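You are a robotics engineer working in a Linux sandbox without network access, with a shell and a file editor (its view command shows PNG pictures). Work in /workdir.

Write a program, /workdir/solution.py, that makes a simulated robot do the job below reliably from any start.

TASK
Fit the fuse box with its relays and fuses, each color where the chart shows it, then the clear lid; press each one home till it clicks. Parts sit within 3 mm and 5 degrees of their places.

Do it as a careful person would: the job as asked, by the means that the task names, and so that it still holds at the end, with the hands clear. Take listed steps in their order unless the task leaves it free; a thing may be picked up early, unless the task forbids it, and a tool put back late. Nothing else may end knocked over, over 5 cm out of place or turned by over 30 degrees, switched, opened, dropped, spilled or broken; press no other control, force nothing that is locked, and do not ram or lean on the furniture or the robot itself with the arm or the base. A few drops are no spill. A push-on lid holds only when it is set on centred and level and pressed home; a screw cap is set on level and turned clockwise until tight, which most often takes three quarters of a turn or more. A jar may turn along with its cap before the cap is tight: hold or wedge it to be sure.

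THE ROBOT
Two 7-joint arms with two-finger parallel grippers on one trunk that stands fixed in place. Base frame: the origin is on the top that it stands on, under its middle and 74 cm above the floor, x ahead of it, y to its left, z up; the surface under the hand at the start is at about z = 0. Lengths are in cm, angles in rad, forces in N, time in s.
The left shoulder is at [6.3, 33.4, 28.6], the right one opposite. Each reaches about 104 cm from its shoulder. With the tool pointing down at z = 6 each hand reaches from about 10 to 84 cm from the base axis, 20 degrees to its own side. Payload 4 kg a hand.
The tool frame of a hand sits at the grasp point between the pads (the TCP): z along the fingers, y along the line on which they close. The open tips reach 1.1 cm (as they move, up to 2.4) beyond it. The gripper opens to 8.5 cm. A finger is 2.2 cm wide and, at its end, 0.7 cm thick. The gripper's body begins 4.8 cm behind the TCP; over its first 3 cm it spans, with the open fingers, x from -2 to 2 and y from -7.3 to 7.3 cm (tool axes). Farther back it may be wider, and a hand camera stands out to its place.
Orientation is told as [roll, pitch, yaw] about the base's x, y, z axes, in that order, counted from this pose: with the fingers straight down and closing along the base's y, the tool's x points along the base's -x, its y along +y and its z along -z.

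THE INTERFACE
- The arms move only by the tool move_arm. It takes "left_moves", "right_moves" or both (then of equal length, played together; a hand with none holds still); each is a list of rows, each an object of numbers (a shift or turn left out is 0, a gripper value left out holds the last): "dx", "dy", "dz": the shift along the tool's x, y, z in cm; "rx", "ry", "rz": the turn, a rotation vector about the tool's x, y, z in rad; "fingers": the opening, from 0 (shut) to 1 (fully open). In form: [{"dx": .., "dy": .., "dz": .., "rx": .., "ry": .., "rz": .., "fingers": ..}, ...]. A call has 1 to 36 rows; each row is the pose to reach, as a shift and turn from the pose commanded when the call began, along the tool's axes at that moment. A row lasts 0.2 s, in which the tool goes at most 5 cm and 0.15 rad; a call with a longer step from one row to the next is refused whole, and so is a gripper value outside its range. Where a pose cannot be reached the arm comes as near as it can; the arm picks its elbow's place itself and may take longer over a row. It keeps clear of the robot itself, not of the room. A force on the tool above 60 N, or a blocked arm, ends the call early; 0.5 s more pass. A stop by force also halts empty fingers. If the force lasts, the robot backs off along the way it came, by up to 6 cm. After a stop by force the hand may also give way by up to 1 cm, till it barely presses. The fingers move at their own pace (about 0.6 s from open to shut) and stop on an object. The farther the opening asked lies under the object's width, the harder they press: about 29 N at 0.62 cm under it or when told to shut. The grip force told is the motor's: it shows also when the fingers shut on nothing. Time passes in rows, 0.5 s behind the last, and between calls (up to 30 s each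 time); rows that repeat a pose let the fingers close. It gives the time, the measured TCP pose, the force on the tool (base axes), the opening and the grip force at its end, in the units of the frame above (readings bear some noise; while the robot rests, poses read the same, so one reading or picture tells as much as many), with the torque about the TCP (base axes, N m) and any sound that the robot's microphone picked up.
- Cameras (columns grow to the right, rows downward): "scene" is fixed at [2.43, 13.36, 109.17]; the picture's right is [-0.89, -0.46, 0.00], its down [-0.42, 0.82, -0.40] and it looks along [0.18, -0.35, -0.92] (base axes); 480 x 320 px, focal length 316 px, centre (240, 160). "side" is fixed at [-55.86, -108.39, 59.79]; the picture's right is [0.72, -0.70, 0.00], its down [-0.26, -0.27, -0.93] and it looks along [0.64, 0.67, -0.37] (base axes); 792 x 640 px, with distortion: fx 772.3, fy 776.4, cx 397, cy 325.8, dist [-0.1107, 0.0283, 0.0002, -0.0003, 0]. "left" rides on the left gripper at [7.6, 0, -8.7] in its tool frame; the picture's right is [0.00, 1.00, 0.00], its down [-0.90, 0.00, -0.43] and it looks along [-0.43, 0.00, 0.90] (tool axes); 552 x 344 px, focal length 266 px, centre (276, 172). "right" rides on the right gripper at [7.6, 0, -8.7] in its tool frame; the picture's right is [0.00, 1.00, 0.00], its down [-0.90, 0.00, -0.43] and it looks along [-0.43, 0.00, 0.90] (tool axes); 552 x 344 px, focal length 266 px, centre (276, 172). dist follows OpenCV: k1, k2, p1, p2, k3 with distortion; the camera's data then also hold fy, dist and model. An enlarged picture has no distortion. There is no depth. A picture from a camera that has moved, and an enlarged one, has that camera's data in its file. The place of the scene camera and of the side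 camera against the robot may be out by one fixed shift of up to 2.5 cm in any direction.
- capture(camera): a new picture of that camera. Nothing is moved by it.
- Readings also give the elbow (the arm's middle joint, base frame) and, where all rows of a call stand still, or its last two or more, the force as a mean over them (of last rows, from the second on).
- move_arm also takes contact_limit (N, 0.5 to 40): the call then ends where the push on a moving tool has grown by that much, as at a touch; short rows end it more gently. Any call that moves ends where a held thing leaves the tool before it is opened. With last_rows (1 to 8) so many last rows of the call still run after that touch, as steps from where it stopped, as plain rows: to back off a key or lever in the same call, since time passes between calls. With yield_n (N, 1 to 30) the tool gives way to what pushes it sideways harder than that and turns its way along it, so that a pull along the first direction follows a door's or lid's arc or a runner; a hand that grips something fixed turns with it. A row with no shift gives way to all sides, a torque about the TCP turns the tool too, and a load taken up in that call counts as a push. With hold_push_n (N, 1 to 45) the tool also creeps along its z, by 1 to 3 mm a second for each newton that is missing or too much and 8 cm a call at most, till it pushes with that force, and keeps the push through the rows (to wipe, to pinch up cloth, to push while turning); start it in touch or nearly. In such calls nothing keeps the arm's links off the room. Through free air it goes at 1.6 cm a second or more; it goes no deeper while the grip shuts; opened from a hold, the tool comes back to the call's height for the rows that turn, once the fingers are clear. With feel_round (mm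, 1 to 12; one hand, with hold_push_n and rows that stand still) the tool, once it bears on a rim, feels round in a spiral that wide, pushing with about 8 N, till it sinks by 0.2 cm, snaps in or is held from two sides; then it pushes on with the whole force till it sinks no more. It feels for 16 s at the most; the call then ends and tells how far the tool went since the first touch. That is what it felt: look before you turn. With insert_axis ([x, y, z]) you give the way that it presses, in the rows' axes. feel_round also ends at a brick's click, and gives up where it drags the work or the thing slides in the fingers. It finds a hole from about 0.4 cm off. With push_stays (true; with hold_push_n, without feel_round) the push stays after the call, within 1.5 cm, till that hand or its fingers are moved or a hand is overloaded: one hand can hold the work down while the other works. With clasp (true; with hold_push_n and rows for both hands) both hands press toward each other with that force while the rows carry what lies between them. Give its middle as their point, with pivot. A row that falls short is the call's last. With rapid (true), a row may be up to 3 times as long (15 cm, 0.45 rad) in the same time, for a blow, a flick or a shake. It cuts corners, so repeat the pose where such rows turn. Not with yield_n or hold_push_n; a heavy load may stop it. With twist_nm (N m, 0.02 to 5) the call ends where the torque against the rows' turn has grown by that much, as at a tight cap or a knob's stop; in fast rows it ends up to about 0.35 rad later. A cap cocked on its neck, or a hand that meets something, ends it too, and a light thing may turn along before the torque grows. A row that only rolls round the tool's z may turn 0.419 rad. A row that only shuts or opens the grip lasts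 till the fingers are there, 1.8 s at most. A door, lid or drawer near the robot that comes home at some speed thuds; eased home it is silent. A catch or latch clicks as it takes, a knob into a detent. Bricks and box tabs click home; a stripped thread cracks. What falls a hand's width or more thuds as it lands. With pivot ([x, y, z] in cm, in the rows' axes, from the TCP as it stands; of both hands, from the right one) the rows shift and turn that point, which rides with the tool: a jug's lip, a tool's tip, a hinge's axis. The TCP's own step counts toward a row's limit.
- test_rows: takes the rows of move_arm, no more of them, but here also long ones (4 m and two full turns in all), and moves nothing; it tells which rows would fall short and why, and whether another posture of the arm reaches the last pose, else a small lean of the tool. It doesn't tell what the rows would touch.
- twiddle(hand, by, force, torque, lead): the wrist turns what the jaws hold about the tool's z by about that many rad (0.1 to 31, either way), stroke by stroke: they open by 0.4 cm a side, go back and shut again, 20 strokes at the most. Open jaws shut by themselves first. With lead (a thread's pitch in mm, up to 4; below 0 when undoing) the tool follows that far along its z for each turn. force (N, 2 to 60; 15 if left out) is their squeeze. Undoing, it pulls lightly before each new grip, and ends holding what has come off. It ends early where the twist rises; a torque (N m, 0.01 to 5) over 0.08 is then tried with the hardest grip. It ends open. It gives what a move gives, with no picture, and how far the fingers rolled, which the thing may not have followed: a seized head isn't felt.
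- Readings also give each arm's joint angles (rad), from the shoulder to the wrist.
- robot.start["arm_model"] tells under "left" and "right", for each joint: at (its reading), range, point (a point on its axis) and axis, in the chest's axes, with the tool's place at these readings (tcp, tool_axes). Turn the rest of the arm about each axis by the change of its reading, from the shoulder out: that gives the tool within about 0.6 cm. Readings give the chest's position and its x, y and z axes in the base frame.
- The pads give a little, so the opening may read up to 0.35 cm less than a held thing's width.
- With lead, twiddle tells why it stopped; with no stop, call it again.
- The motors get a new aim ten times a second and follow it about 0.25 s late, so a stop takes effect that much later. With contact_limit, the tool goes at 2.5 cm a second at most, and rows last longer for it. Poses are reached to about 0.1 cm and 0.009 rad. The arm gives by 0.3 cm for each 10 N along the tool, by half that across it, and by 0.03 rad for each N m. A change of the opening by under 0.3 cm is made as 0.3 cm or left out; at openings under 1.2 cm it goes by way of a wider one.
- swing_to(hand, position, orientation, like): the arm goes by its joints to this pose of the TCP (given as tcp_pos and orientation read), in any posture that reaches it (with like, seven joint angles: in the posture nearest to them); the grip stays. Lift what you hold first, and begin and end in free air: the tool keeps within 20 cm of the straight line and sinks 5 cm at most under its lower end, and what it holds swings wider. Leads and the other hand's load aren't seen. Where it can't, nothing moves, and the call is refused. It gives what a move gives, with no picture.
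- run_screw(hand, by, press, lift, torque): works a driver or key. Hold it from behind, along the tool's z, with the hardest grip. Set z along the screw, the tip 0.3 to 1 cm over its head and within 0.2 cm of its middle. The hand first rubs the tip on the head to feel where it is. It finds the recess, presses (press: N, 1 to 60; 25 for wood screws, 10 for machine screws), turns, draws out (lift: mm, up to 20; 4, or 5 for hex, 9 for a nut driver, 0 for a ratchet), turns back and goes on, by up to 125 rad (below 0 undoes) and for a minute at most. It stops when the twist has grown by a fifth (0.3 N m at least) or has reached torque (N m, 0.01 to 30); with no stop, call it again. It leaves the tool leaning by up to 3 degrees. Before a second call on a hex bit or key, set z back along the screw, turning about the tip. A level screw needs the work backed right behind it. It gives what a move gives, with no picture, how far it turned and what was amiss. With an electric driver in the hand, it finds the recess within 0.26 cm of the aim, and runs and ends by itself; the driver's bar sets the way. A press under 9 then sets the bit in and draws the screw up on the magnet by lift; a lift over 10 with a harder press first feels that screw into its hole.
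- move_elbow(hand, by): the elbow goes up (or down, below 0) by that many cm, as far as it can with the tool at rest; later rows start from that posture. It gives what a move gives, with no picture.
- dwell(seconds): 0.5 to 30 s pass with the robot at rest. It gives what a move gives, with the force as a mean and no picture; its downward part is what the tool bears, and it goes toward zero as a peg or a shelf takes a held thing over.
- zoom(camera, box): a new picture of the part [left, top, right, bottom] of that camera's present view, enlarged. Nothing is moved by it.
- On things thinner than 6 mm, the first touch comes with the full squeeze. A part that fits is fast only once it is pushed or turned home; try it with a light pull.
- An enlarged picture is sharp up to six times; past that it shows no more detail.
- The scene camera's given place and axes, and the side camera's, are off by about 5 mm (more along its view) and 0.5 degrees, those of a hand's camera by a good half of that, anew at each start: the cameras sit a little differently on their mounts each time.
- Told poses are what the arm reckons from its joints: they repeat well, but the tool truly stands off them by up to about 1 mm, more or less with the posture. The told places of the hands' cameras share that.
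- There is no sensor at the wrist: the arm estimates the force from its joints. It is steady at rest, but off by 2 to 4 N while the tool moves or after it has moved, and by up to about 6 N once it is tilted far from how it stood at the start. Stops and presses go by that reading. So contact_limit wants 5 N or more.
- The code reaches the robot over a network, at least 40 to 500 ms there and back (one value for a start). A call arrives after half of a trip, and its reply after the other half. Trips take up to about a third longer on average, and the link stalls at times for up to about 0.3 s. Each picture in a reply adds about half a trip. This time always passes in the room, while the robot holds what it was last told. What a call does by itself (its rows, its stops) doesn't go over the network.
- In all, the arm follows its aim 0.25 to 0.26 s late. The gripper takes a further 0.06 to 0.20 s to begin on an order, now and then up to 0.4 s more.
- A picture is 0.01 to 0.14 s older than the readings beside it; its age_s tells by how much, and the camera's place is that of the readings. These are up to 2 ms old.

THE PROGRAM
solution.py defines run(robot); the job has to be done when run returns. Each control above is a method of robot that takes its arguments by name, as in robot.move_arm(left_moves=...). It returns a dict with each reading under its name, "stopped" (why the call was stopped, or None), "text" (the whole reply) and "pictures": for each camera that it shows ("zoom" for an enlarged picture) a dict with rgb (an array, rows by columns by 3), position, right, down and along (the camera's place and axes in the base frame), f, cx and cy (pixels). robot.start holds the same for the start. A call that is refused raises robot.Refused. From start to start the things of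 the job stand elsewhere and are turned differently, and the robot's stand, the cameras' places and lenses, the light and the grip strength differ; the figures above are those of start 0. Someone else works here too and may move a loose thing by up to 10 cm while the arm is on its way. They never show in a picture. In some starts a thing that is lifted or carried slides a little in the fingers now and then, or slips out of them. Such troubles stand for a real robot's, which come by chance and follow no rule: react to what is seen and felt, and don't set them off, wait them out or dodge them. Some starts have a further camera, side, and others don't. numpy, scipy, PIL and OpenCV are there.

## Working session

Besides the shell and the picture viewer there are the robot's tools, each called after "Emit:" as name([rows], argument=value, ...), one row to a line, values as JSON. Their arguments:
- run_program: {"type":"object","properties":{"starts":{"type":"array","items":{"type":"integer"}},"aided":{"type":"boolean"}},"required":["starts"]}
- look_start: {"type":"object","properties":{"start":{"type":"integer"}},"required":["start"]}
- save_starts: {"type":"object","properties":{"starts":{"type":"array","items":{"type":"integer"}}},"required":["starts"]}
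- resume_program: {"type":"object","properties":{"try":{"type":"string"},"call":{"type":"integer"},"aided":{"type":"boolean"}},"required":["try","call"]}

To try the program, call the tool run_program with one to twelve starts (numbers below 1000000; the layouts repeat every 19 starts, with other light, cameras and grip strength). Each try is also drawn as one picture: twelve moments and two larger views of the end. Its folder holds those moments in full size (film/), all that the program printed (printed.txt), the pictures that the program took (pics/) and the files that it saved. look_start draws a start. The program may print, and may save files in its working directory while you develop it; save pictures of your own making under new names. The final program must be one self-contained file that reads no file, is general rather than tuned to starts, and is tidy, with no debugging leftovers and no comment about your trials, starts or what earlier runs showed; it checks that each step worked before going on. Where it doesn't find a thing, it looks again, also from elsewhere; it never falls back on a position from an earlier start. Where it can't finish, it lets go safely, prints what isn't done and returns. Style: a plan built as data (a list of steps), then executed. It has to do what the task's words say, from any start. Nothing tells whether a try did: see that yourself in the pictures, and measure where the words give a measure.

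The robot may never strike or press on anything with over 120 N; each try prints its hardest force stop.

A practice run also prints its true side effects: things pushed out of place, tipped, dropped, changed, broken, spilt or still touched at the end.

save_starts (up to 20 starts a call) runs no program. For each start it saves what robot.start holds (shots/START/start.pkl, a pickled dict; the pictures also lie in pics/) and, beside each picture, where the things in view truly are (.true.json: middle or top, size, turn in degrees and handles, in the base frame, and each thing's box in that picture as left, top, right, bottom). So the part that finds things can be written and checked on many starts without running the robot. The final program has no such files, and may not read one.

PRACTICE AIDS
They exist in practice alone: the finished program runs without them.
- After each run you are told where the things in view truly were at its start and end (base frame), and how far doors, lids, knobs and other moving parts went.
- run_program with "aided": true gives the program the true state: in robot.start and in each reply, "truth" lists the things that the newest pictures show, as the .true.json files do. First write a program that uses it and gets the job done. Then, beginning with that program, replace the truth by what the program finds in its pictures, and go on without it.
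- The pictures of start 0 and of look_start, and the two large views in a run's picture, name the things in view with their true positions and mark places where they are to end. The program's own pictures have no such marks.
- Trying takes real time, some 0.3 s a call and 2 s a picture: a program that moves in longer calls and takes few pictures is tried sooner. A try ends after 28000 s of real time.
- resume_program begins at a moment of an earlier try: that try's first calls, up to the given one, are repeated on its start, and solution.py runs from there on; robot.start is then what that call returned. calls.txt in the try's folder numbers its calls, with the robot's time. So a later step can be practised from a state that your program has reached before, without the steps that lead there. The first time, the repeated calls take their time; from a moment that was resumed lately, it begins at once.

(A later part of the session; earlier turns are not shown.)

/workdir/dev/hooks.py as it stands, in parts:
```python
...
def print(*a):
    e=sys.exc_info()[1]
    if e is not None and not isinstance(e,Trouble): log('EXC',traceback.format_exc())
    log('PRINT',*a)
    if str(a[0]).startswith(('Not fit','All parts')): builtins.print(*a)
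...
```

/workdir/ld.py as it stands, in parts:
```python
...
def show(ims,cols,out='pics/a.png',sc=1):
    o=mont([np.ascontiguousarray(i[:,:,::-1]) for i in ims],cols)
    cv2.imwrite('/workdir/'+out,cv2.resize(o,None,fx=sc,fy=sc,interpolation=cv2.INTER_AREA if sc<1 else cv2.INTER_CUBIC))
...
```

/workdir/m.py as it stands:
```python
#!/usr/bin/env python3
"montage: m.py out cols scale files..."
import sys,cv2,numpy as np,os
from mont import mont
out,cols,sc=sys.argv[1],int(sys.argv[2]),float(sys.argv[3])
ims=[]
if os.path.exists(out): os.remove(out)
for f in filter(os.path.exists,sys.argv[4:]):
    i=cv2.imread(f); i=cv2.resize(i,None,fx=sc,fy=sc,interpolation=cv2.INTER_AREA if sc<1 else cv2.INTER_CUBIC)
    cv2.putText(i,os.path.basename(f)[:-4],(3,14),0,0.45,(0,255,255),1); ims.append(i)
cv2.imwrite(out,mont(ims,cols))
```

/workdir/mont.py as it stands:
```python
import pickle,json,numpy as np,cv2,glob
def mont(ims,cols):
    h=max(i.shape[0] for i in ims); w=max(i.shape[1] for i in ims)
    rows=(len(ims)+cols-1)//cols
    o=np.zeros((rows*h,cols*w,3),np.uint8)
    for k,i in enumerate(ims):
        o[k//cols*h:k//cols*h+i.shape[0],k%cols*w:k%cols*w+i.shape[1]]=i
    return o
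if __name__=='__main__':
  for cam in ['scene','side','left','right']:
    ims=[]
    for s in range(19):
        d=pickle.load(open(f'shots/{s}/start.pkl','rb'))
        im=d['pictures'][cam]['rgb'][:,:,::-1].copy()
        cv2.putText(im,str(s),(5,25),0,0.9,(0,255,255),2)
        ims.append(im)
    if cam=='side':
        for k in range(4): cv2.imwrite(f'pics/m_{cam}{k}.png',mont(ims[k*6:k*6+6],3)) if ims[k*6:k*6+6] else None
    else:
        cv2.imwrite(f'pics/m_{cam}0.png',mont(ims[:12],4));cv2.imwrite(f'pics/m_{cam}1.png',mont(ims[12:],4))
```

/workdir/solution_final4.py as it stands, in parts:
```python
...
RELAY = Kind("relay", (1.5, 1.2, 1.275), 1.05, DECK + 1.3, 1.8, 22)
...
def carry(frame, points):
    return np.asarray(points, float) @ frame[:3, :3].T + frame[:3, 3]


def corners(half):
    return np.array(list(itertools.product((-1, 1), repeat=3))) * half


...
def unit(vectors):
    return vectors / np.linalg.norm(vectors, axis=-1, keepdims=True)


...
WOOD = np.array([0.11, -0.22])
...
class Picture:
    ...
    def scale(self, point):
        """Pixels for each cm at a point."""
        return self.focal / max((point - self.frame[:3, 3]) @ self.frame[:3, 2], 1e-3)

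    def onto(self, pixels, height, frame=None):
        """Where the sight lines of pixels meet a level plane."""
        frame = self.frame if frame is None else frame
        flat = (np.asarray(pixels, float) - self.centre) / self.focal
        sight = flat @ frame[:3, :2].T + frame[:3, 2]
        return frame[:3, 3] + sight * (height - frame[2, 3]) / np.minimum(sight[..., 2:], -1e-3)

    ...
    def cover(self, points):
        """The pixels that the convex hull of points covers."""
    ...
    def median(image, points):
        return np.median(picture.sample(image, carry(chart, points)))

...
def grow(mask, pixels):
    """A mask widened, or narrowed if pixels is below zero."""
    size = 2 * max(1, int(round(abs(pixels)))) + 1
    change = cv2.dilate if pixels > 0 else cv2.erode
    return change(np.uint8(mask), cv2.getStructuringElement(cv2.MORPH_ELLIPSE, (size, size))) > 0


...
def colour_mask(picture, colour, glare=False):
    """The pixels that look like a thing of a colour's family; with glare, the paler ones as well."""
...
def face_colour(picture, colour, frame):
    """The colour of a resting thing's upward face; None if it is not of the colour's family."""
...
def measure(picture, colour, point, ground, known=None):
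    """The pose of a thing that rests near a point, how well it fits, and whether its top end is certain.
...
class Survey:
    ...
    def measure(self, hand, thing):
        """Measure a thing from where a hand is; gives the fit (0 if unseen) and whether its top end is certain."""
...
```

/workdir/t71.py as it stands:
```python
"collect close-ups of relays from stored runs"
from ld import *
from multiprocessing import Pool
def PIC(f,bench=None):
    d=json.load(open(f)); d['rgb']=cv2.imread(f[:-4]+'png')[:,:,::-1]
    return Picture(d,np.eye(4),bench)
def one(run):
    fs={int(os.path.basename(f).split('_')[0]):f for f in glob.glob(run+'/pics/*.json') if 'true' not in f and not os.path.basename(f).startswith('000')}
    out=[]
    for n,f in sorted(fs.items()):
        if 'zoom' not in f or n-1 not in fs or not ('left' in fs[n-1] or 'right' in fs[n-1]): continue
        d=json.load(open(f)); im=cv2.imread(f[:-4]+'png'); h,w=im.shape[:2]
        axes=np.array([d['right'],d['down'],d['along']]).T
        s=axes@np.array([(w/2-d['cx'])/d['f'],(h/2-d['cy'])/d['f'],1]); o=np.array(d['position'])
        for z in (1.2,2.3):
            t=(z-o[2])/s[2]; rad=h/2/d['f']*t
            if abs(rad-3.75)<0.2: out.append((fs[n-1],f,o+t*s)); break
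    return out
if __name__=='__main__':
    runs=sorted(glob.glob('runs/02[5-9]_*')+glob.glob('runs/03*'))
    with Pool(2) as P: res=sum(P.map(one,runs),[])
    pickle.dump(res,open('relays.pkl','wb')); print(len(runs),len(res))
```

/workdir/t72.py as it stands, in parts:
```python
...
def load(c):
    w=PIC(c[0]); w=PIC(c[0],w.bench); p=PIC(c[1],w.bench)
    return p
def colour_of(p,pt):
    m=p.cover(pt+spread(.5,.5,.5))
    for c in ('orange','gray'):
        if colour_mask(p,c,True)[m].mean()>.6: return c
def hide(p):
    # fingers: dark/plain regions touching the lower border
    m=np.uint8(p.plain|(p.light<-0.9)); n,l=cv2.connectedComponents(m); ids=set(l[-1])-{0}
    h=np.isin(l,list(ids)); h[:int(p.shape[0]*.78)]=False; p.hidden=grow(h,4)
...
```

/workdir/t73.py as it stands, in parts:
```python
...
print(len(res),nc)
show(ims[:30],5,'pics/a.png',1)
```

View /tmp/a.png

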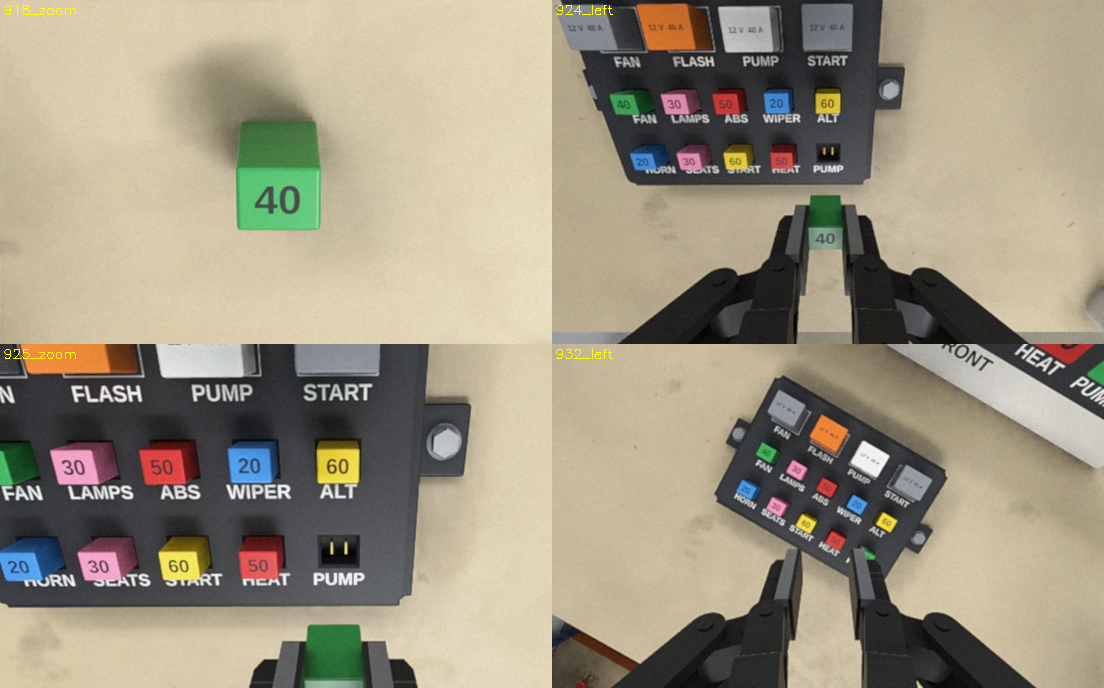

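View /workdir/runs/035_start156/film.png

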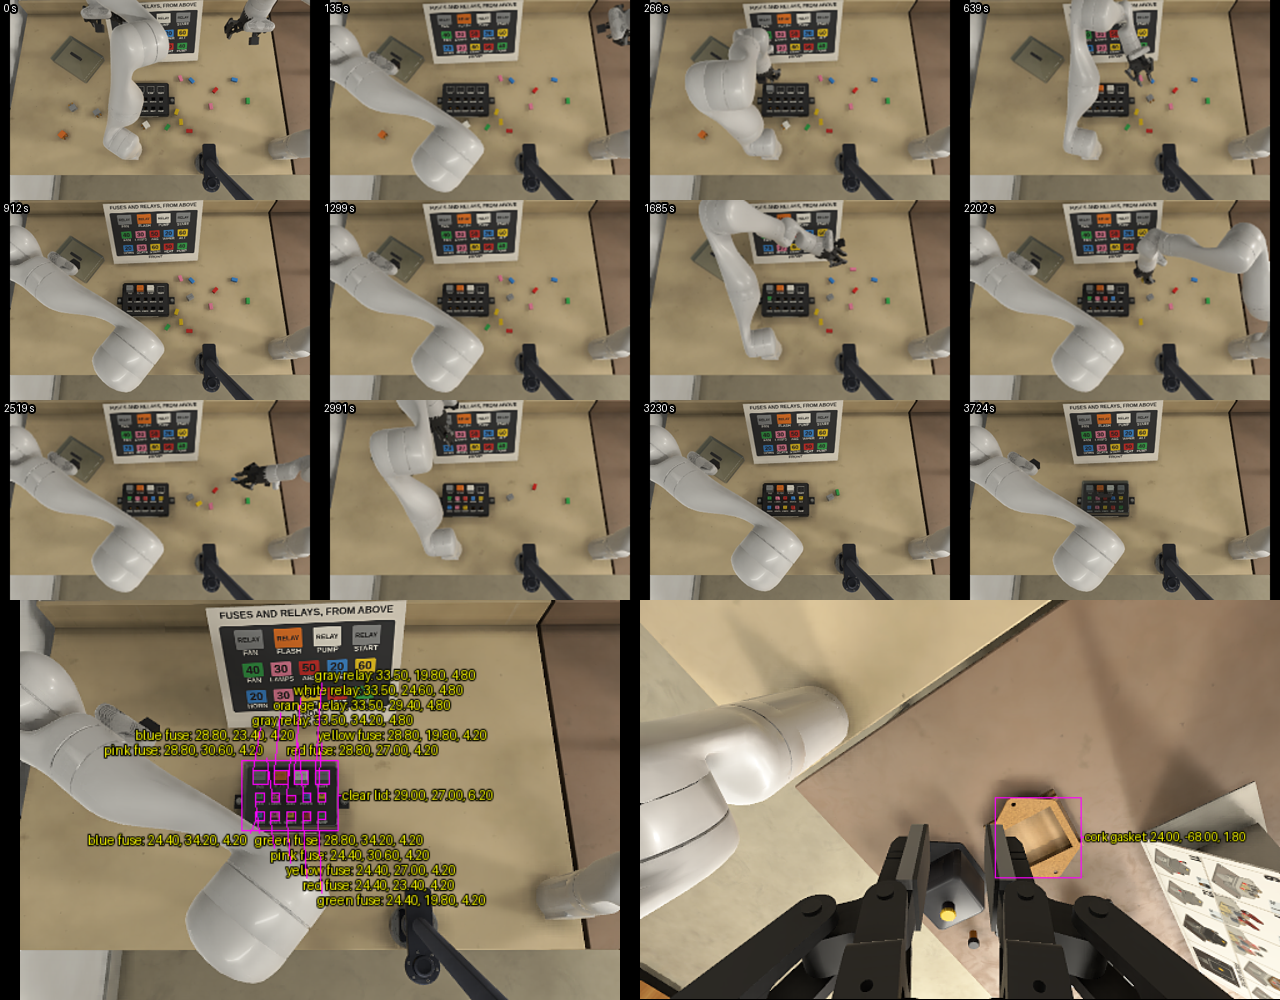

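```bash
cd /workdir && P=runs/035_start156/pics; python3 m.py /tmp/a.png 4 0.6 $P/{268,277,292,300}_zoom.png $P/{284,291,299}_left.png $P/{341,385,415,418,421,425,475,570,680,775}_zoom.png $P/{340,384,474}_left.png; cat > t77.py <<'E'
from t72 import *
for n in (268,277,292,300):
    f=f'runs/035_start156/pics/{n}_zoom.json'
    if not os.path.exists(f): continue
    d=json.load(open(f)); p=load((glob.glob(f'runs/035_start156/pics/{n-1}_*.json')[0],f)); hide(p)
    pt=p.onto(np.array(p.shape[::-1])/2,1.5); fr,fit,c=measure(p,'gray',pt,0)
    half=np.array(RELAY.half); tops=carry(fr,corners(half)); face=p.cover(tops[tops[:,2]>fr[2,3]]); sc=p.scale(fr[:3,3]); face=grow(face,-.15*sc)&colour_mask(p,'gray',True)
    away = cv2.distanceTransform(np.uint8(~face), cv2.DIST_L2, 3) / sc
    ground = p.light[(away < 4) & p.wood & ~p.hidden]
    print(n,fr[:3,3],fr[:3,2],round(fit,2),face_colour(p,'gray',fr),'light',np.median(p.light[face]),np.percentile(ground,90),'warmth',0.21-np.median(p.tint[face]@unit(-WOOD)))
E
python3 t77.py
```

```text
268 [25.682 61.038  1.2  ] [-0.805 -0.593  0.   ] 0.73 gray light -0.13727951 0.1133461 warmth -0.022323845322138547
300 [30.232  5.687  2.325] [0. 0. 1.] 0.68 white light -0.11289835 0.00177145 warmth 0.09420235833740523
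```

View /tmp/a.png

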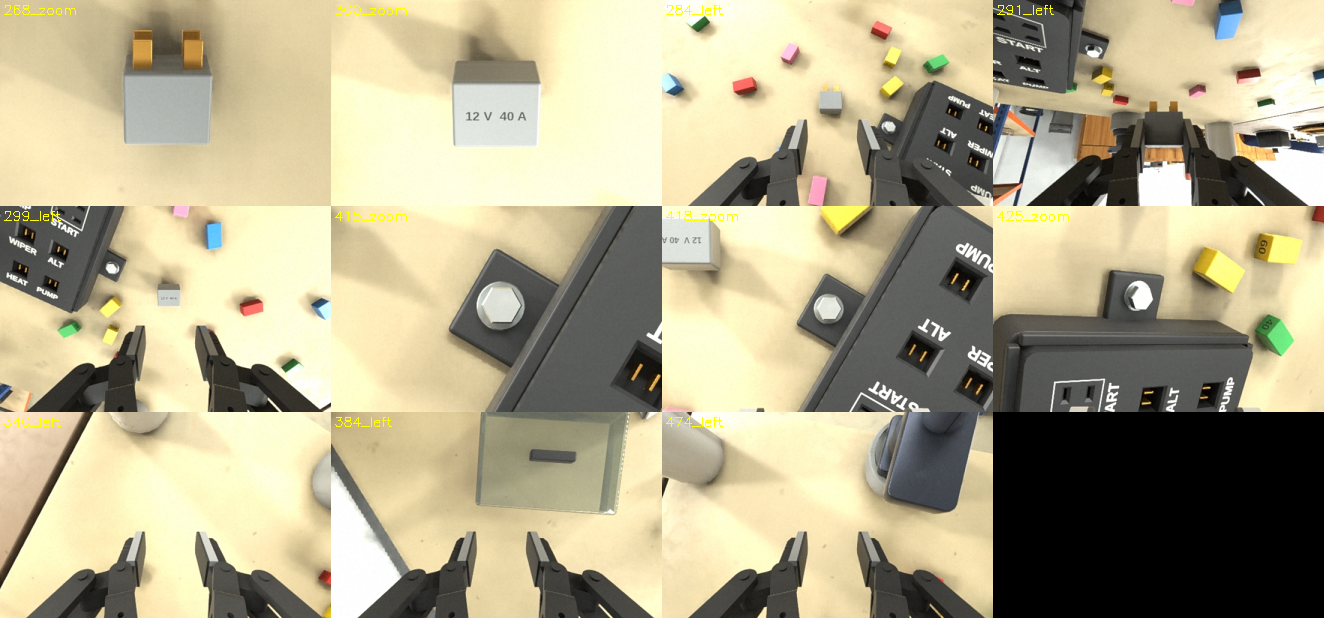

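```bash
cd /workdir && for r in 035_start151 035_start153; do python3 - $r <<'E'
import sys,glob,os
r=sys.argv[1]
calls=[l.split() for l in open(f'runs/{r}/calls.txt')]
pics=sorted((int(os.path.basename(f).split('_')[0]),os.path.basename(f)[:-4]) for f in glob.glob(f'runs/{r}/pics/*.png') if not os.path.basename(f).startswith('000'))
pc=[c for c in calls if c[3] in('capture','zoom')]
print(r,len(pics),len(pc))
print(' '.join(f"{p[1]}@{c[0]}" for p,c in zip(pics,pc) if 'zoom' not in p[1] and (540<int(c[0])<860 if '151' in r else 170<int(c[0])<400)))
E
done
```

```text
035_start151 425 425
597_left@544 606_left@553 610_left@557 617_left@564 625_scene@571 643_left@589 646_left@592 649_left@595 652_left@598 655_left@601 659_left@605 665_left@611 669_left@615 678_left@623 685_left@630 695_scene@640 713_right@658 717_right@662 726_scene@671 744_right@689 748_right@693 755_right@700 762_right@707 769_right@714 778_right@722 781_right@725 785_right@729 792_right@736 799_right@743 806_right@750 814_right@757 818_right@761 825_right@768 834_right@777 838_right@781 845_right@788 853_right@795 861_right@803 868_right@810 875_right@817 883_right@825 887_right@828 890_right@831 893_right@834 896_right@837 900_right@841 907_right@848 914_right@855
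035_start153 353 353
206_right@172 215_right@180 223_left@187 231_right@194 235_scene@198 250_left@213 253_left@216 256_left@219 259_left@222 264_left@226 273_left@234 283_right@243 291_right@250 301_right@259 304_right@262 308_right@266 313_right@270 318_right@275 323_right@280 331_right@287 338_right@294 346_right@301 353_right@308 360_right@315 370_right@324 374_right@328 384_right@337 391_right@344 399_right@351 406_right@358 414_scene@366 429_left@381 435_right@387 446_scene@397
```

```bash
cd /workdir && P=runs/035_start151/pics; python3 m.py /tmp/a.png 4 0.6 $P/{597,606,610,617,643,646,649,652,655,659,665,669,678,685}_left.png $P/{611,644,647,656,660,670}_zoom.png; sed -n 555,642p runs/035_start151/calls.txt | awk '{printf "%s:%s ", $1, $4}'; P=runs/035_start153/pics; python3 m.py /tmp/b.png 4 0.6 $P/{207,216,224,232,251,254,257,260,265,274,284,292,302,305,309,314,319,324}_zoom.png
```

```text
555:move_arm 556:swing_to 557:capture 558:zoom 559:move_arm 560:move_arm 561:move_arm 562:move_arm 563:swing_to 564:capture 565:zoom 566:move_arm 567:move_arm 568:move_arm 569:swing_to 570:swing_to 571:capture 572:zoom 573:zoom 574:zoom 575:zoom 576:zoom 577:zoom 578:zoom 579:zoom 580:zoom 581:zoom 582:zoom 583:zoom 584:zoom 585:zoom 586:zoom 587:zoom 588:swing_to 589:capture 590:zoom 591:swing_to 592:capture 593:zoom 594:swing_to 595:capture 596:zoom 597:swing_to 598:capture 599:zoom 600:swing_to 601:capture 602:zoom 603:move_arm 604:swing_to 605:capture 606:zoom 607:move_arm 608:move_arm 609:move_arm 610:swing_to 611:capture 612:zoom 613:move_arm 614:swing_to 615:capture 616:zoom 617:move_arm 618:move_arm 619:move_arm 620:move_arm 621:swing_to 622:swing_to 623:capture 624:move_arm 625:move_arm 626:move_arm 627:move_arm 628:move_arm 629:swing_to 630:capture 631:zoom 632:move_arm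 633:move_arm 634:move_arm 635:move_arm 636:swing_to 637:swing_to 638:swing_to 639:swing_to 640:capture 641:zoom 642:zoom 
```

View /tmp/a.png

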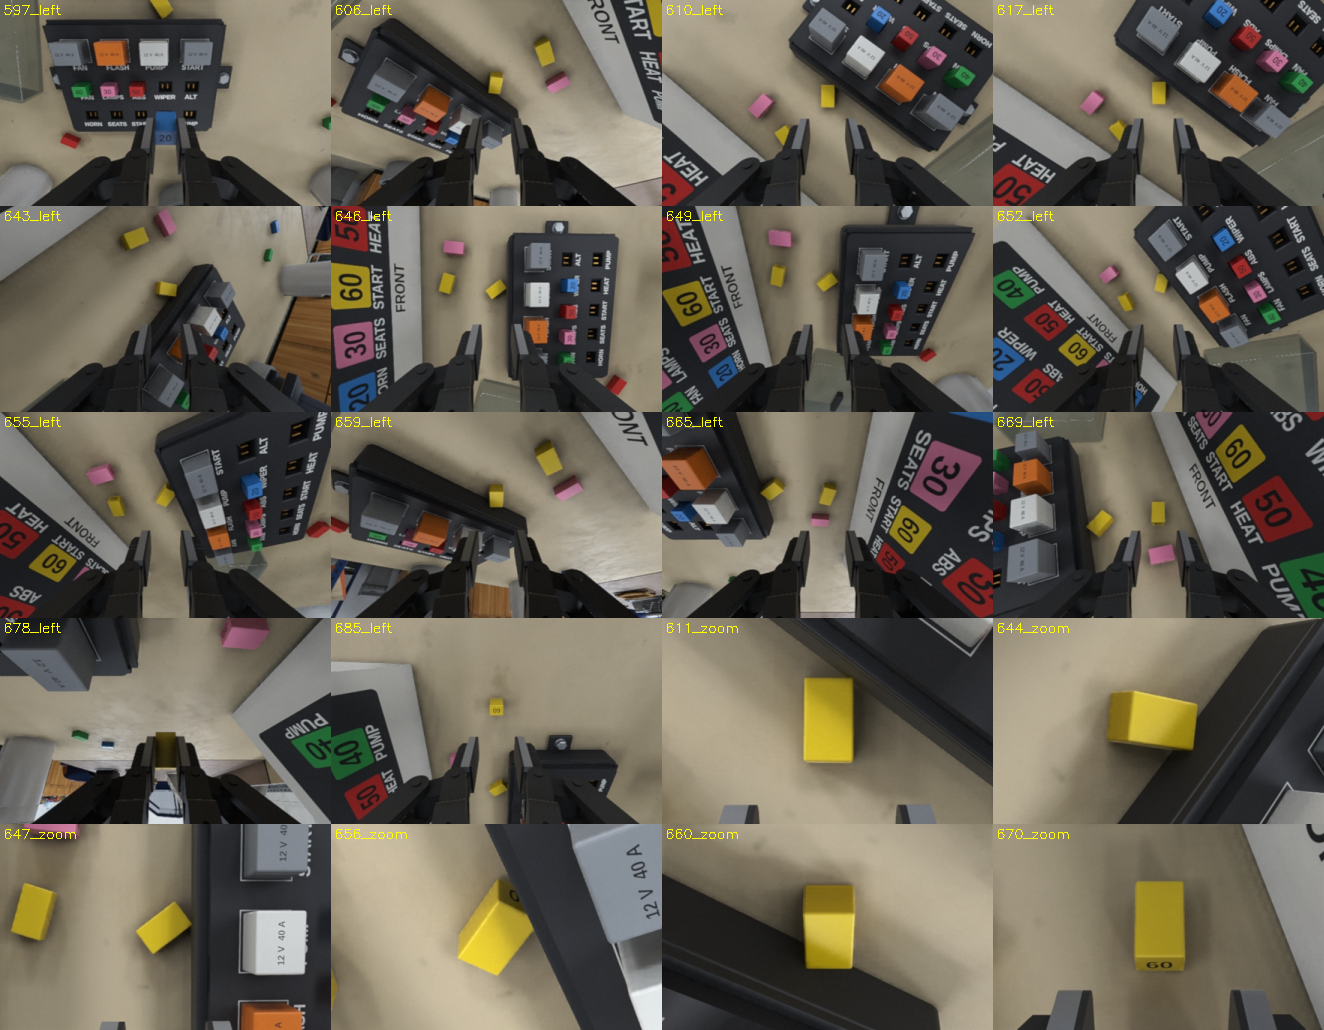

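View /tmp/b.png

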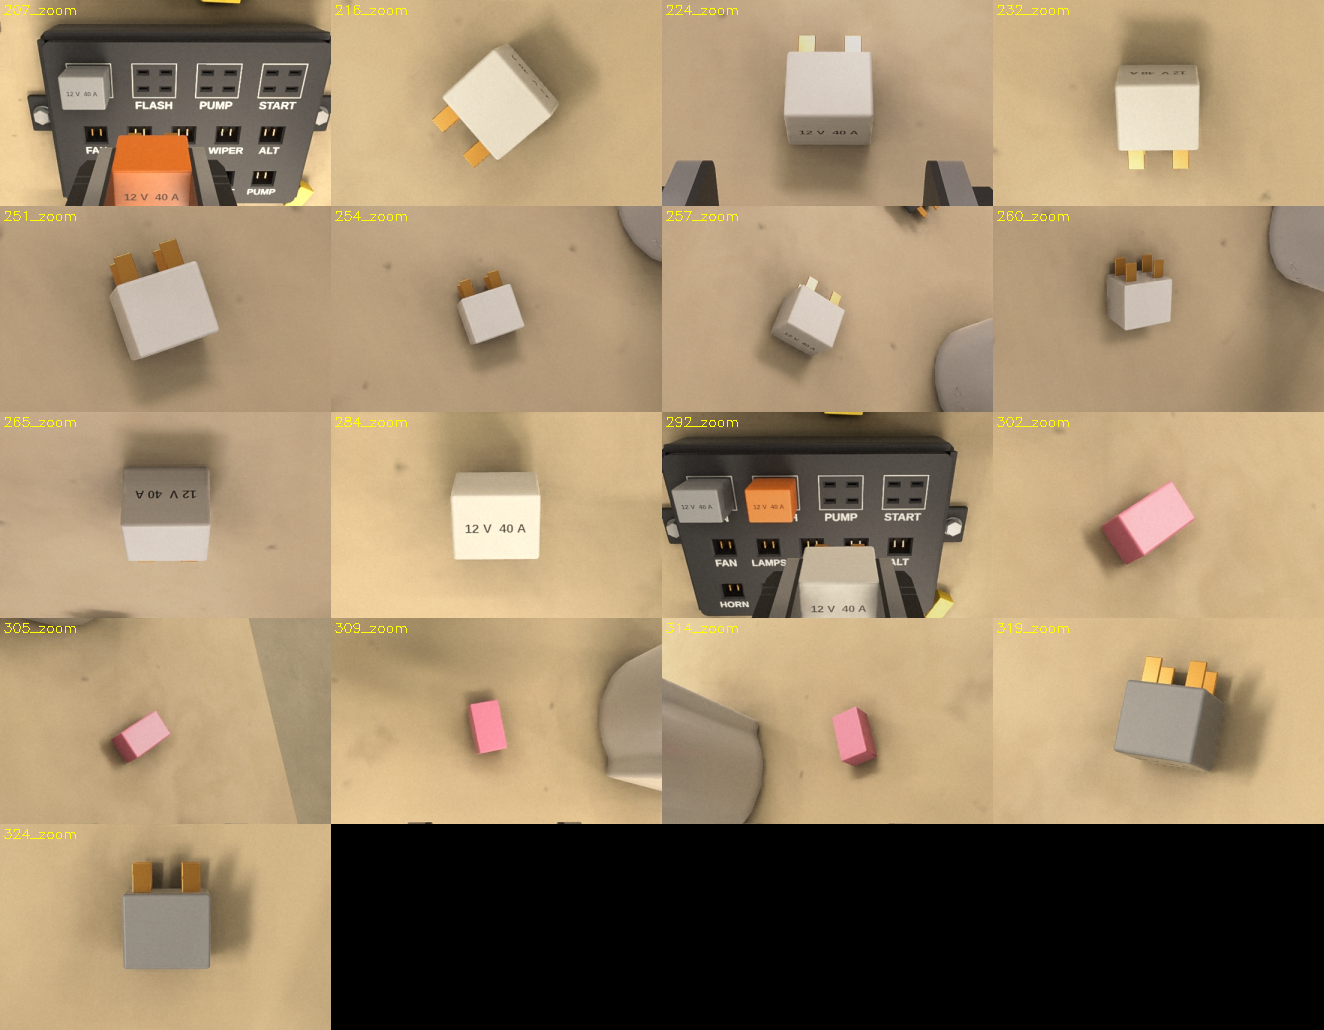

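```bash
cd /workdir && P=runs/035_start151/pics; ls $P/*scene.png | xargs -n1 basename | sort -n | tr '\n' ' '; python3 m.py /tmp/a.png 3 0.9 $(ls $P/*scene.png | xargs -n1 basename | sort -n | sed "s#^#$P/#" | head -12); python3 t71.py; cat > t78.py <<'E'
from t72 import *
def one(c):
    im=cv2.imread(c[1][:-4]+'png')
    if (im[...,2]>=247).mean()<0.1: return
    p=load(c)
    if colour_of(p,c[2])!='gray': return
    hide(p); fr,fit,ce=measure(p,'gray',c[2],0)
    if fit<.4: return
    half=np.array(RELAY.half); tops=carry(fr,corners(half)); face=p.cover(tops[tops[:,2]>fr[2,3]]); sc=p.scale(fr[:3,3]); face=grow(face,-.15*sc)&colour_mask(p,'gray',True)
    if not face.any(): return
    away = cv2.distanceTransform(np.uint8(~face), cv2.DIST_L2, 3) / sc
    g=(away < 4) & p.wood & ~p.hidden
    return c,face_colour(p,'gray',fr),p.clipped[g].mean(),p.clipped[face].mean(),np.median(p.rgb[face],0),np.median(p.light[face])-max(np.percentile(p.light[g],90),.05),0.21-np.median(p.tint[face]@unit(-WOOD)),p.rgb[60:290,160:390].copy()
if __name__=='__main__':
    cs=pickle.load(open('relays.pkl','rb')); cv2.setNumThreads(1)
    with Pool(2) as P: res=[r for r in P.map(one,cs,16) if r]
    res.sort(key=lambda r:-r[2]); ims=[]
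    for i,r in enumerate(res):
        print(i,r[0][1][5:],r[1],*np.round(r[2:4],2),r[4],*np.round(r[5:7],2)); im=r[7]; cv2.putText(im,f'{i} {r[1]}',(3,16),0,.6,(0,0,255),2); ims.append(im)
    show(ims[:48],8,'pics/a.png',.7)
E
OMP_NUM_THREADS=1 OPENBLAS_NUM_THREADS=1 timeout 450 python3 t78.py | head -60
```

```text
000_scene.png 008_scene.png 061_scene.png 063_scene.png 274_scene.png 362_scene.png 551_scene.png 625_scene.png 695_scene.png 726_scene.png 1027_scene.png 1091_scene.png 92 4312
0 035_start156/pics/300_zoom.json white 0.94 0.0 [223. 227. 222.] -0.16 0.09
1 035_start156/pics/285_zoom.json white 0.8 0.0 [215. 219. 214.] -0.2 0.06
2 035_start156/pics/1728_zoom.json gray 0.59 0.0 [194. 199. 194.] -0.22 -0.03
3 026_start81/pics/322_zoom.json gray 0.54 0.0 [202. 197. 203.] -0.16 -0.02
4 035_start156/pics/1724_zoom.json gray 0.51 0.0 [192. 197. 192.] -0.22 -0.03
5 026_start81/pics/092_zoom.json gray 0.5 0.0 [190. 186. 192.] -0.21 -0.03
6 026_start81/pics/128_zoom.json gray 0.37 0.0 [196. 190. 196.] -0.17 -0.02
7 035_start156/pics/193_zoom.json white 0.33 1.0 [255. 255. 255.] 0.06 -0.01
8 035_start156/pics/415_zoom.json None 0.33 0.01 [220. 222. 212.] -0.07 -0.01
9 026_start81/pics/087_zoom.json gray 0.32 0.0 [196. 191. 198.] -0.19 -0.03
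10 035_start156/pics/099_zoom.json gray 0.23 0.0 [174. 177. 172.] -0.34 -0.04
11 035_start156/pics/268_zoom.json gray 0.16 0.0 [177. 181. 177.] -0.25 -0.02
12 027_start100/pics/246_zoom.json white 0.14 1.0 [255. 255. 255.] 0.15 0.0
13 027_start100/pics/260_zoom.json white 0.13 1.0 [255. 255. 255.] 0.15 0.0
14 028_start114/pics/275_zoom.json white 0.13 0.94 [255. 255. 255.] 0.13 0.01
```

View /tmp/a.png

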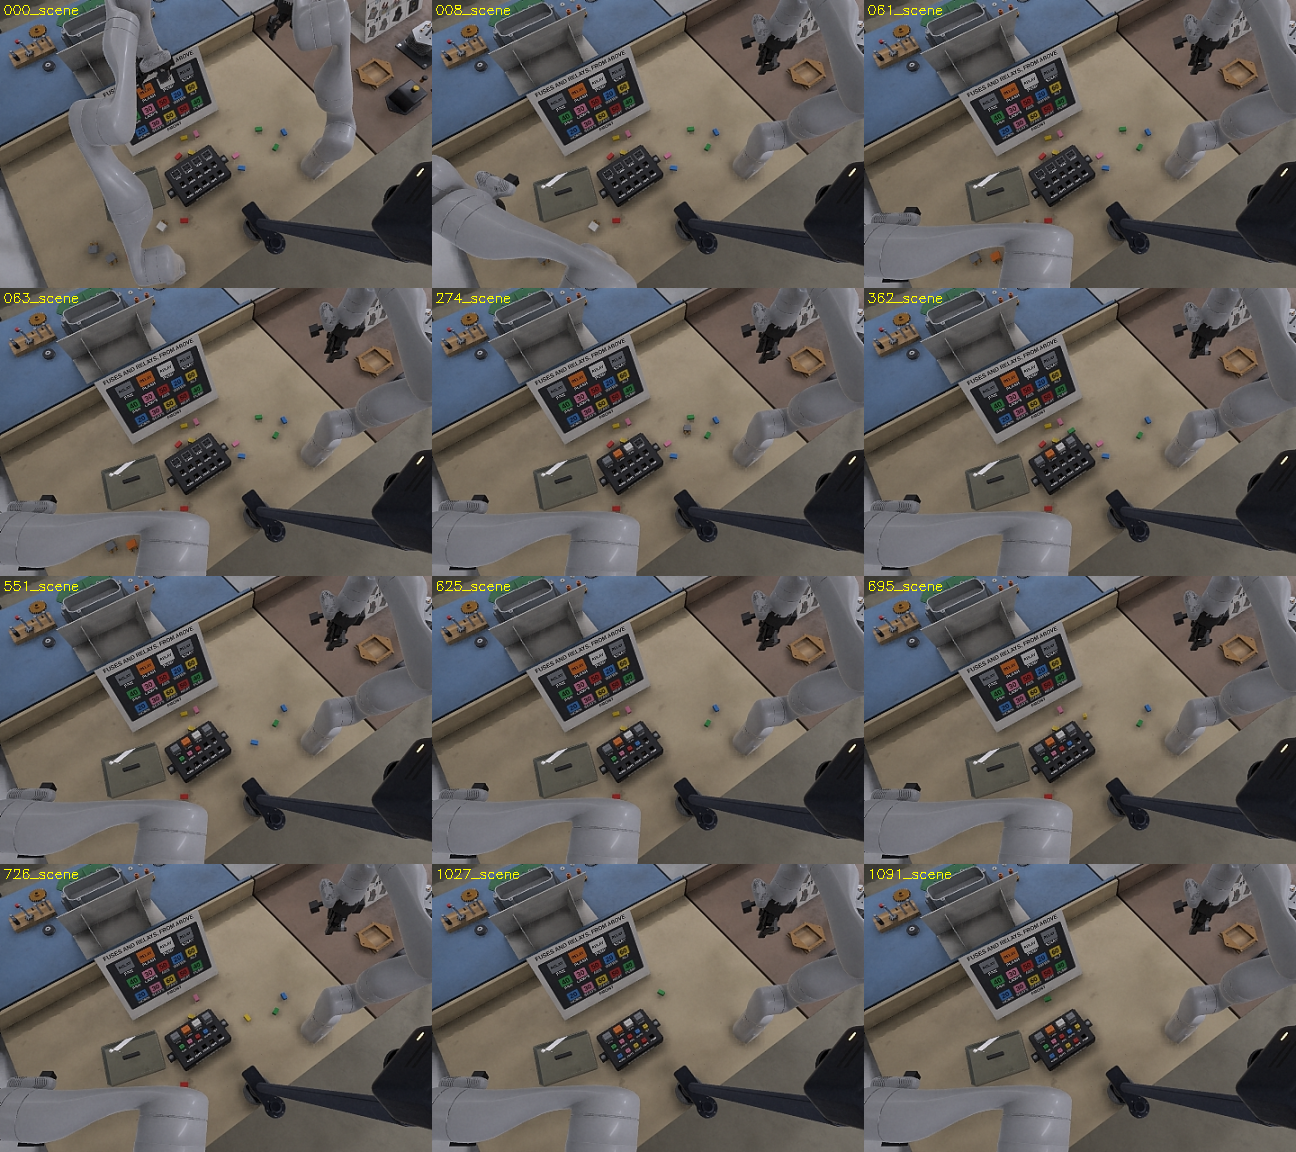

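View /workdir/pics/a.png

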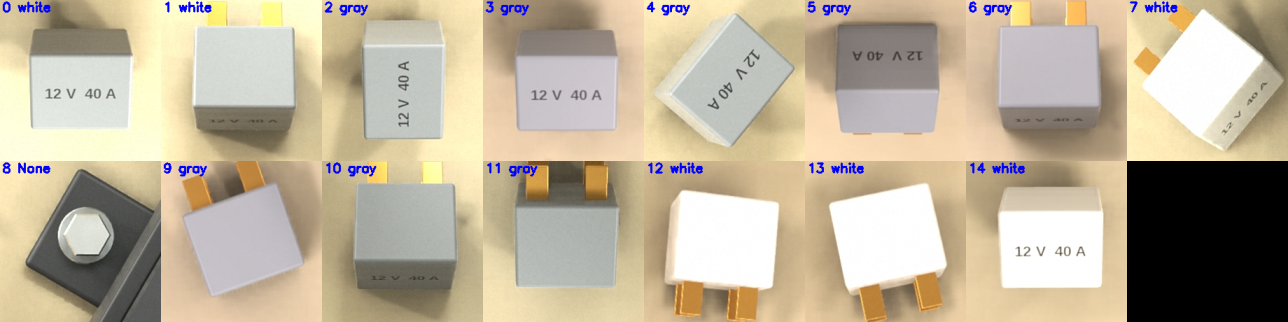

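```bash
cd /workdir; ls; cmp solution.py solution_final4.py && echo same; wc -l solution.py src/*.py; python3 lint.py; cat mk
```

```text
ab.pkl
both.sh
both.txt
dev
e1.py
e2.py
e3.py
e4.py
e5.py
e6.py
e7.py
ed.py
gw.pkl
gw2.pkl
ins.py
ld.py
lint.py
m.py
mk
mont.py
o1.txt
o2.txt
o3.txt
ov.py
ov.txt
pics
pk.py
pr.pkl
pr2.pkl
relays.pkl
rep.sh
rp.pkl
runs
shots
solution.py
solution_final2.py
solution_final3.py
solution_final4.py
src
src_bak1
src_bak2
src_bak3
src_bak4
src_final1
src_final2
src_final3
src_final4
src_ok1
start0
t1.py
t10.py
t11.py
t12.py
t13.py
t14.py
t15.py
t16.py
t17.py
t18.py
t19.py
t2.py
t20.py
t21.py
t22.py
t23.py
t24.py
t25.py
t26.py
t27.py
t28.py
t29.py
t3.py
t30.py
t31.py
t32.py
t33.py
t34.py
t35.py
t36.py
t37.py
t4.py
t40.py
t41.py
t42.py
t43.py
t44.py
t45.py
t46.py
t47.py
t48.py
t49.py
t5.py
t50.py
t51.py
t52.py
t53.py
t54.py
t55.py
t56.py
t57.py
t58.py
t59.py
t6.py
t60.py
t61.py
t62.py
t63.py
t64.py
t65.py
t66.py
t67.py
t68.py
t69.py
t7.py
t70.py
t71.py
t72.py
t73.py
t74.py
t75.py
t76.py
t77.py
t78.py
t8.py
t9.py
u.py
same
  2278 solution.py
   116 src/a_head.py
   251 src/b_arm.py
   250 src/c_see.py
   361 src/c_tparts.py
   133 src/d_rig.py
   279 src/e_place.py
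   304 src/f_survey.py
   205 src/g_plan.py
   173 src/h_work.py
   188 src/i_job.py
  4538 total
unused run
unused __str__
#!/bin/bash
cd /workdir; python3 - "$@" <<'P'
import sys,glob
parts=[open(f).read().strip('\n') for f in sorted(glob.glob('src/*.py'))+sys.argv[1:]]
open('solution.py','w').write('\n\n\n'.join(parts)+'\n')
P
python3 -c "import ast;ast.parse(open('/workdir/solution.py').read())"
```

```bash
cd /workdir; cat src/i_job.py
```

```text
# ---------------------------------------------------------------------------- the job

# A step of the plan is tried so many times; the job ends at a vital one that does not work.
Step = namedtuple("Step", "name action tries vital")
ROUNDS_A_TRY = 10
FAULTS = (Trouble, ArithmeticError, LookupError, TypeError, ValueError, cv2.error)


class Job:
    """The actions of the plan, and the way back from a trouble."""

    def __init__(self, robot):
        self.rig = Rig(robot)
        self.place = Workplace(self.rig)
        self.survey, self.planner = Survey(self.place), Planner(self.place)
        self.worker = Worker(self.survey)
        self.colours, self.jolted = {LID_SOCKET: "black"}, []

    def fold_arms(self):
        for hand in HANDS:
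            tool = self.rig.tool(hand)
            self.rig.glide(hand, [shift(z=max(0.1, 33 - tool[2, 3])) @ tool], opening=3)
        self.park_arms()

    def park_arms(self):
        for hand in sorted(HANDS, key=lambda hand: self.rig.tool(hand)[2, 3], reverse=True):
            self.place.park(hand)

    def read_chart(self):
        if not self.survey.boxes:
            raise Trouble("the box is not measured")
        self.colours.update(zip(SOCKETS, self.survey.read_chart()))
        self.place.doubt = 0.0

    def find_things(self):
        self.park_arms()
        self.survey.align_scene()
        needed = Counter(map(family, self.colours.values()))
        self.survey.search(lambda: not needed - Counter(family(thing.colour) for thing in self.place.loose),
                           self.place.box[:3, 3])

    def choose(self, colour):
        """The handiest loose thing of a colour; failing that, one of a like colour to look at again."""
        place = self.place

        def kin():
            return [thing for thing in place.loose if family(thing.colour) == family(colour)]

        def likely():
            return [thing for thing in kin()
                    if not thing.dubious and (thing.colour == colour or len(thing.looks) < 2)]

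        def rank(thing):
            doubts = thing.mishaps // 3 + 2 * thing.dubious + (thing.colour != colour) * (1 + len(thing.looks))
            return doubts, -thing.moves, apart(thing.frame, place.box)

        if not likely() and not self.survey.search(likely, place.box[:3, 3], colour):
            if KIND_OF[colour] is LID:  # its handle does not stand out against the box
                place.loose.append(Thing(colour, place.box @ shift(z=LID.seat), sought=True))
            if not kin():
                raise Trouble(f"nothing {colour} is to be found")
        thing = min(kin(), key=rank)
        thing.measured &= thing.colour == colour
        return thing

    def fit(self, socket):
        """Bring a thing of the socket's colour home in it, move by move."""
        place, rounds = self.place, itertools.count(1)
        while socket not in place.fitted:
            if next(rounds) > ROUNDS_A_TRY:
                raise Trouble("the moves have not led home yet")
            colour = self.colours[socket]
            thing = next(iter(place.strays()), None) or self.choose(colour)
            try:
                if not thing.measured:
                    self.survey.inspect(thing)
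                    continue
                if thing.kind is LID:
                    self.mind_jolts(thing)
                wanted = thing.colour == colour
                move = self.planner.next_move(thing, socket) if wanted else self.planner.relocate(thing)
                if move:
                    self.worker.carry_out(thing, move, socket)
                else:
                    self.make_room(thing)
            except Trouble:
                thing.mishaps += 1
                thing.measured &= thing.mishaps < 2
                raise

    def mind_jolts(self, lid):
        """If the lid has come down on the fitted parts, press them home again once it is off."""
        if lid in self.place.strays() or leaning(lid.frame):
            self.jolted = list(self.place.fitted)
        else:
            while self.jolted:
                self.worker.press_again(self.jolted.pop())

    def make_room(self, thing):
        """Measure or move away a neighbour of a thing that no hand gets at."""
        gaps = {other: min(block_distance(thing.position, block) for block in other.blocks())
                for other in self.place.loose if other is not thing}
        for other in sorted((other for other in gaps if gaps[other] < 12), key=gaps.get):
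            if not other.measured:
                return self.survey.inspect(other)
            move = self.planner.relocate(other, avoid=thing.position)
            if move:
                return self.worker.carry_out(other, move)
        raise Trouble(f"no hand gets at the {thing}")

    def complete(self):
        """Fit what had to be left out at first."""
        for socket in SOCKETS:
            self.fit(socket)

    def recover(self, failures):
        """Leave the place of a trouble, and put down what the hand holds or look for what it has lost.

        At every second failure of a step it looks whether things have been moved.
        """
        place, worker = self.place, self.worker
        if worker.slipped():
            where, lost = self.rig.tool(place.load.hand)[:3, 3], place.load.thing
            place.load, known = None, set(place.loose)
            worker.back_out()
            self.survey.search(lambda: any(family(thing.colour) == family(lost.colour)
                                           for thing in set(place.loose) - known), where, lost.colour)
            return
        worker.back_out()
        if place.load:
            hand, thing, grasp, _ = place.load
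            goal, posture = self.planner.put_aside(hand, thing, grasp)
            worker.carry_to(posture)
            worker.set_down(goal)
            thing.measured = False
        if place.loose and failures and failures % 2 == 0:
            self.survey.overlook(place.box[:3, 3])

    def attempt(self, step):
        """Try a step till it works; tells whether it did."""
        for failures in range(step.tries):
            try:
                self.recover(failures)
                step.action()
                return True
            except FAULTS as fault:
                print(f"{step.name}: {fault}")
                if not self.worker.slipped():
                    self.place.shun()
        return False

    def clear_hands(self):
        """End with empty hands and the arms at rest."""
        step = Step("clear the hands", self.park_arms, 4, False)
        if not self.attempt(step) and self.place.load:
            with suppress(Trouble):
                self.worker.give_up()
            self.attempt(step)

    def unfitted(self):
        return [f"{self.colours.get(socket, 'a')} {socket.kind.name}" if socket.kind is not LID else "lid"
                for socket in [*SOCKETS, LID_SOCKET] if socket not in self.place.fitted]


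def make_plan(job):
    """The steps in their order: the relays, the fuses, then the lid."""
    survey = job.survey
    return [Step("fold the arms", job.fold_arms, 3, True),
            Step("find the box and the chart", survey.find_box_and_chart, 2, True),
            *(Step(f"measure the box with the {hand} hand", partial(survey.calibrate, hand), 2, False)
              for hand in HANDS),
            Step("read the chart", job.read_chart, 3, True),
            Step("find the parts", job.find_things, 2, False),
            *(Step(f"fit socket {number}", partial(job.fit, socket), 8, False)
              for number, socket in enumerate(SOCKETS, 1)),
            Step("check the fitted parts", partial(survey.check_fitted, job.colours), 2, False),
            Step("fit what is left", job.complete, 12, True),
            Step("fit the lid", partial(job.fit, LID_SOCKET), 12, True)]


def run(robot):
    job = Job(robot)
    for step in make_plan(job):
        if not job.attempt(step) and step.vital:
            break
    job.clear_hands()
    unfitted = job.unfitted()
    print("Not fitted: " + ", ".join(unfitted) + "." if unfitted else "All parts and the lid have clicked home.")
```

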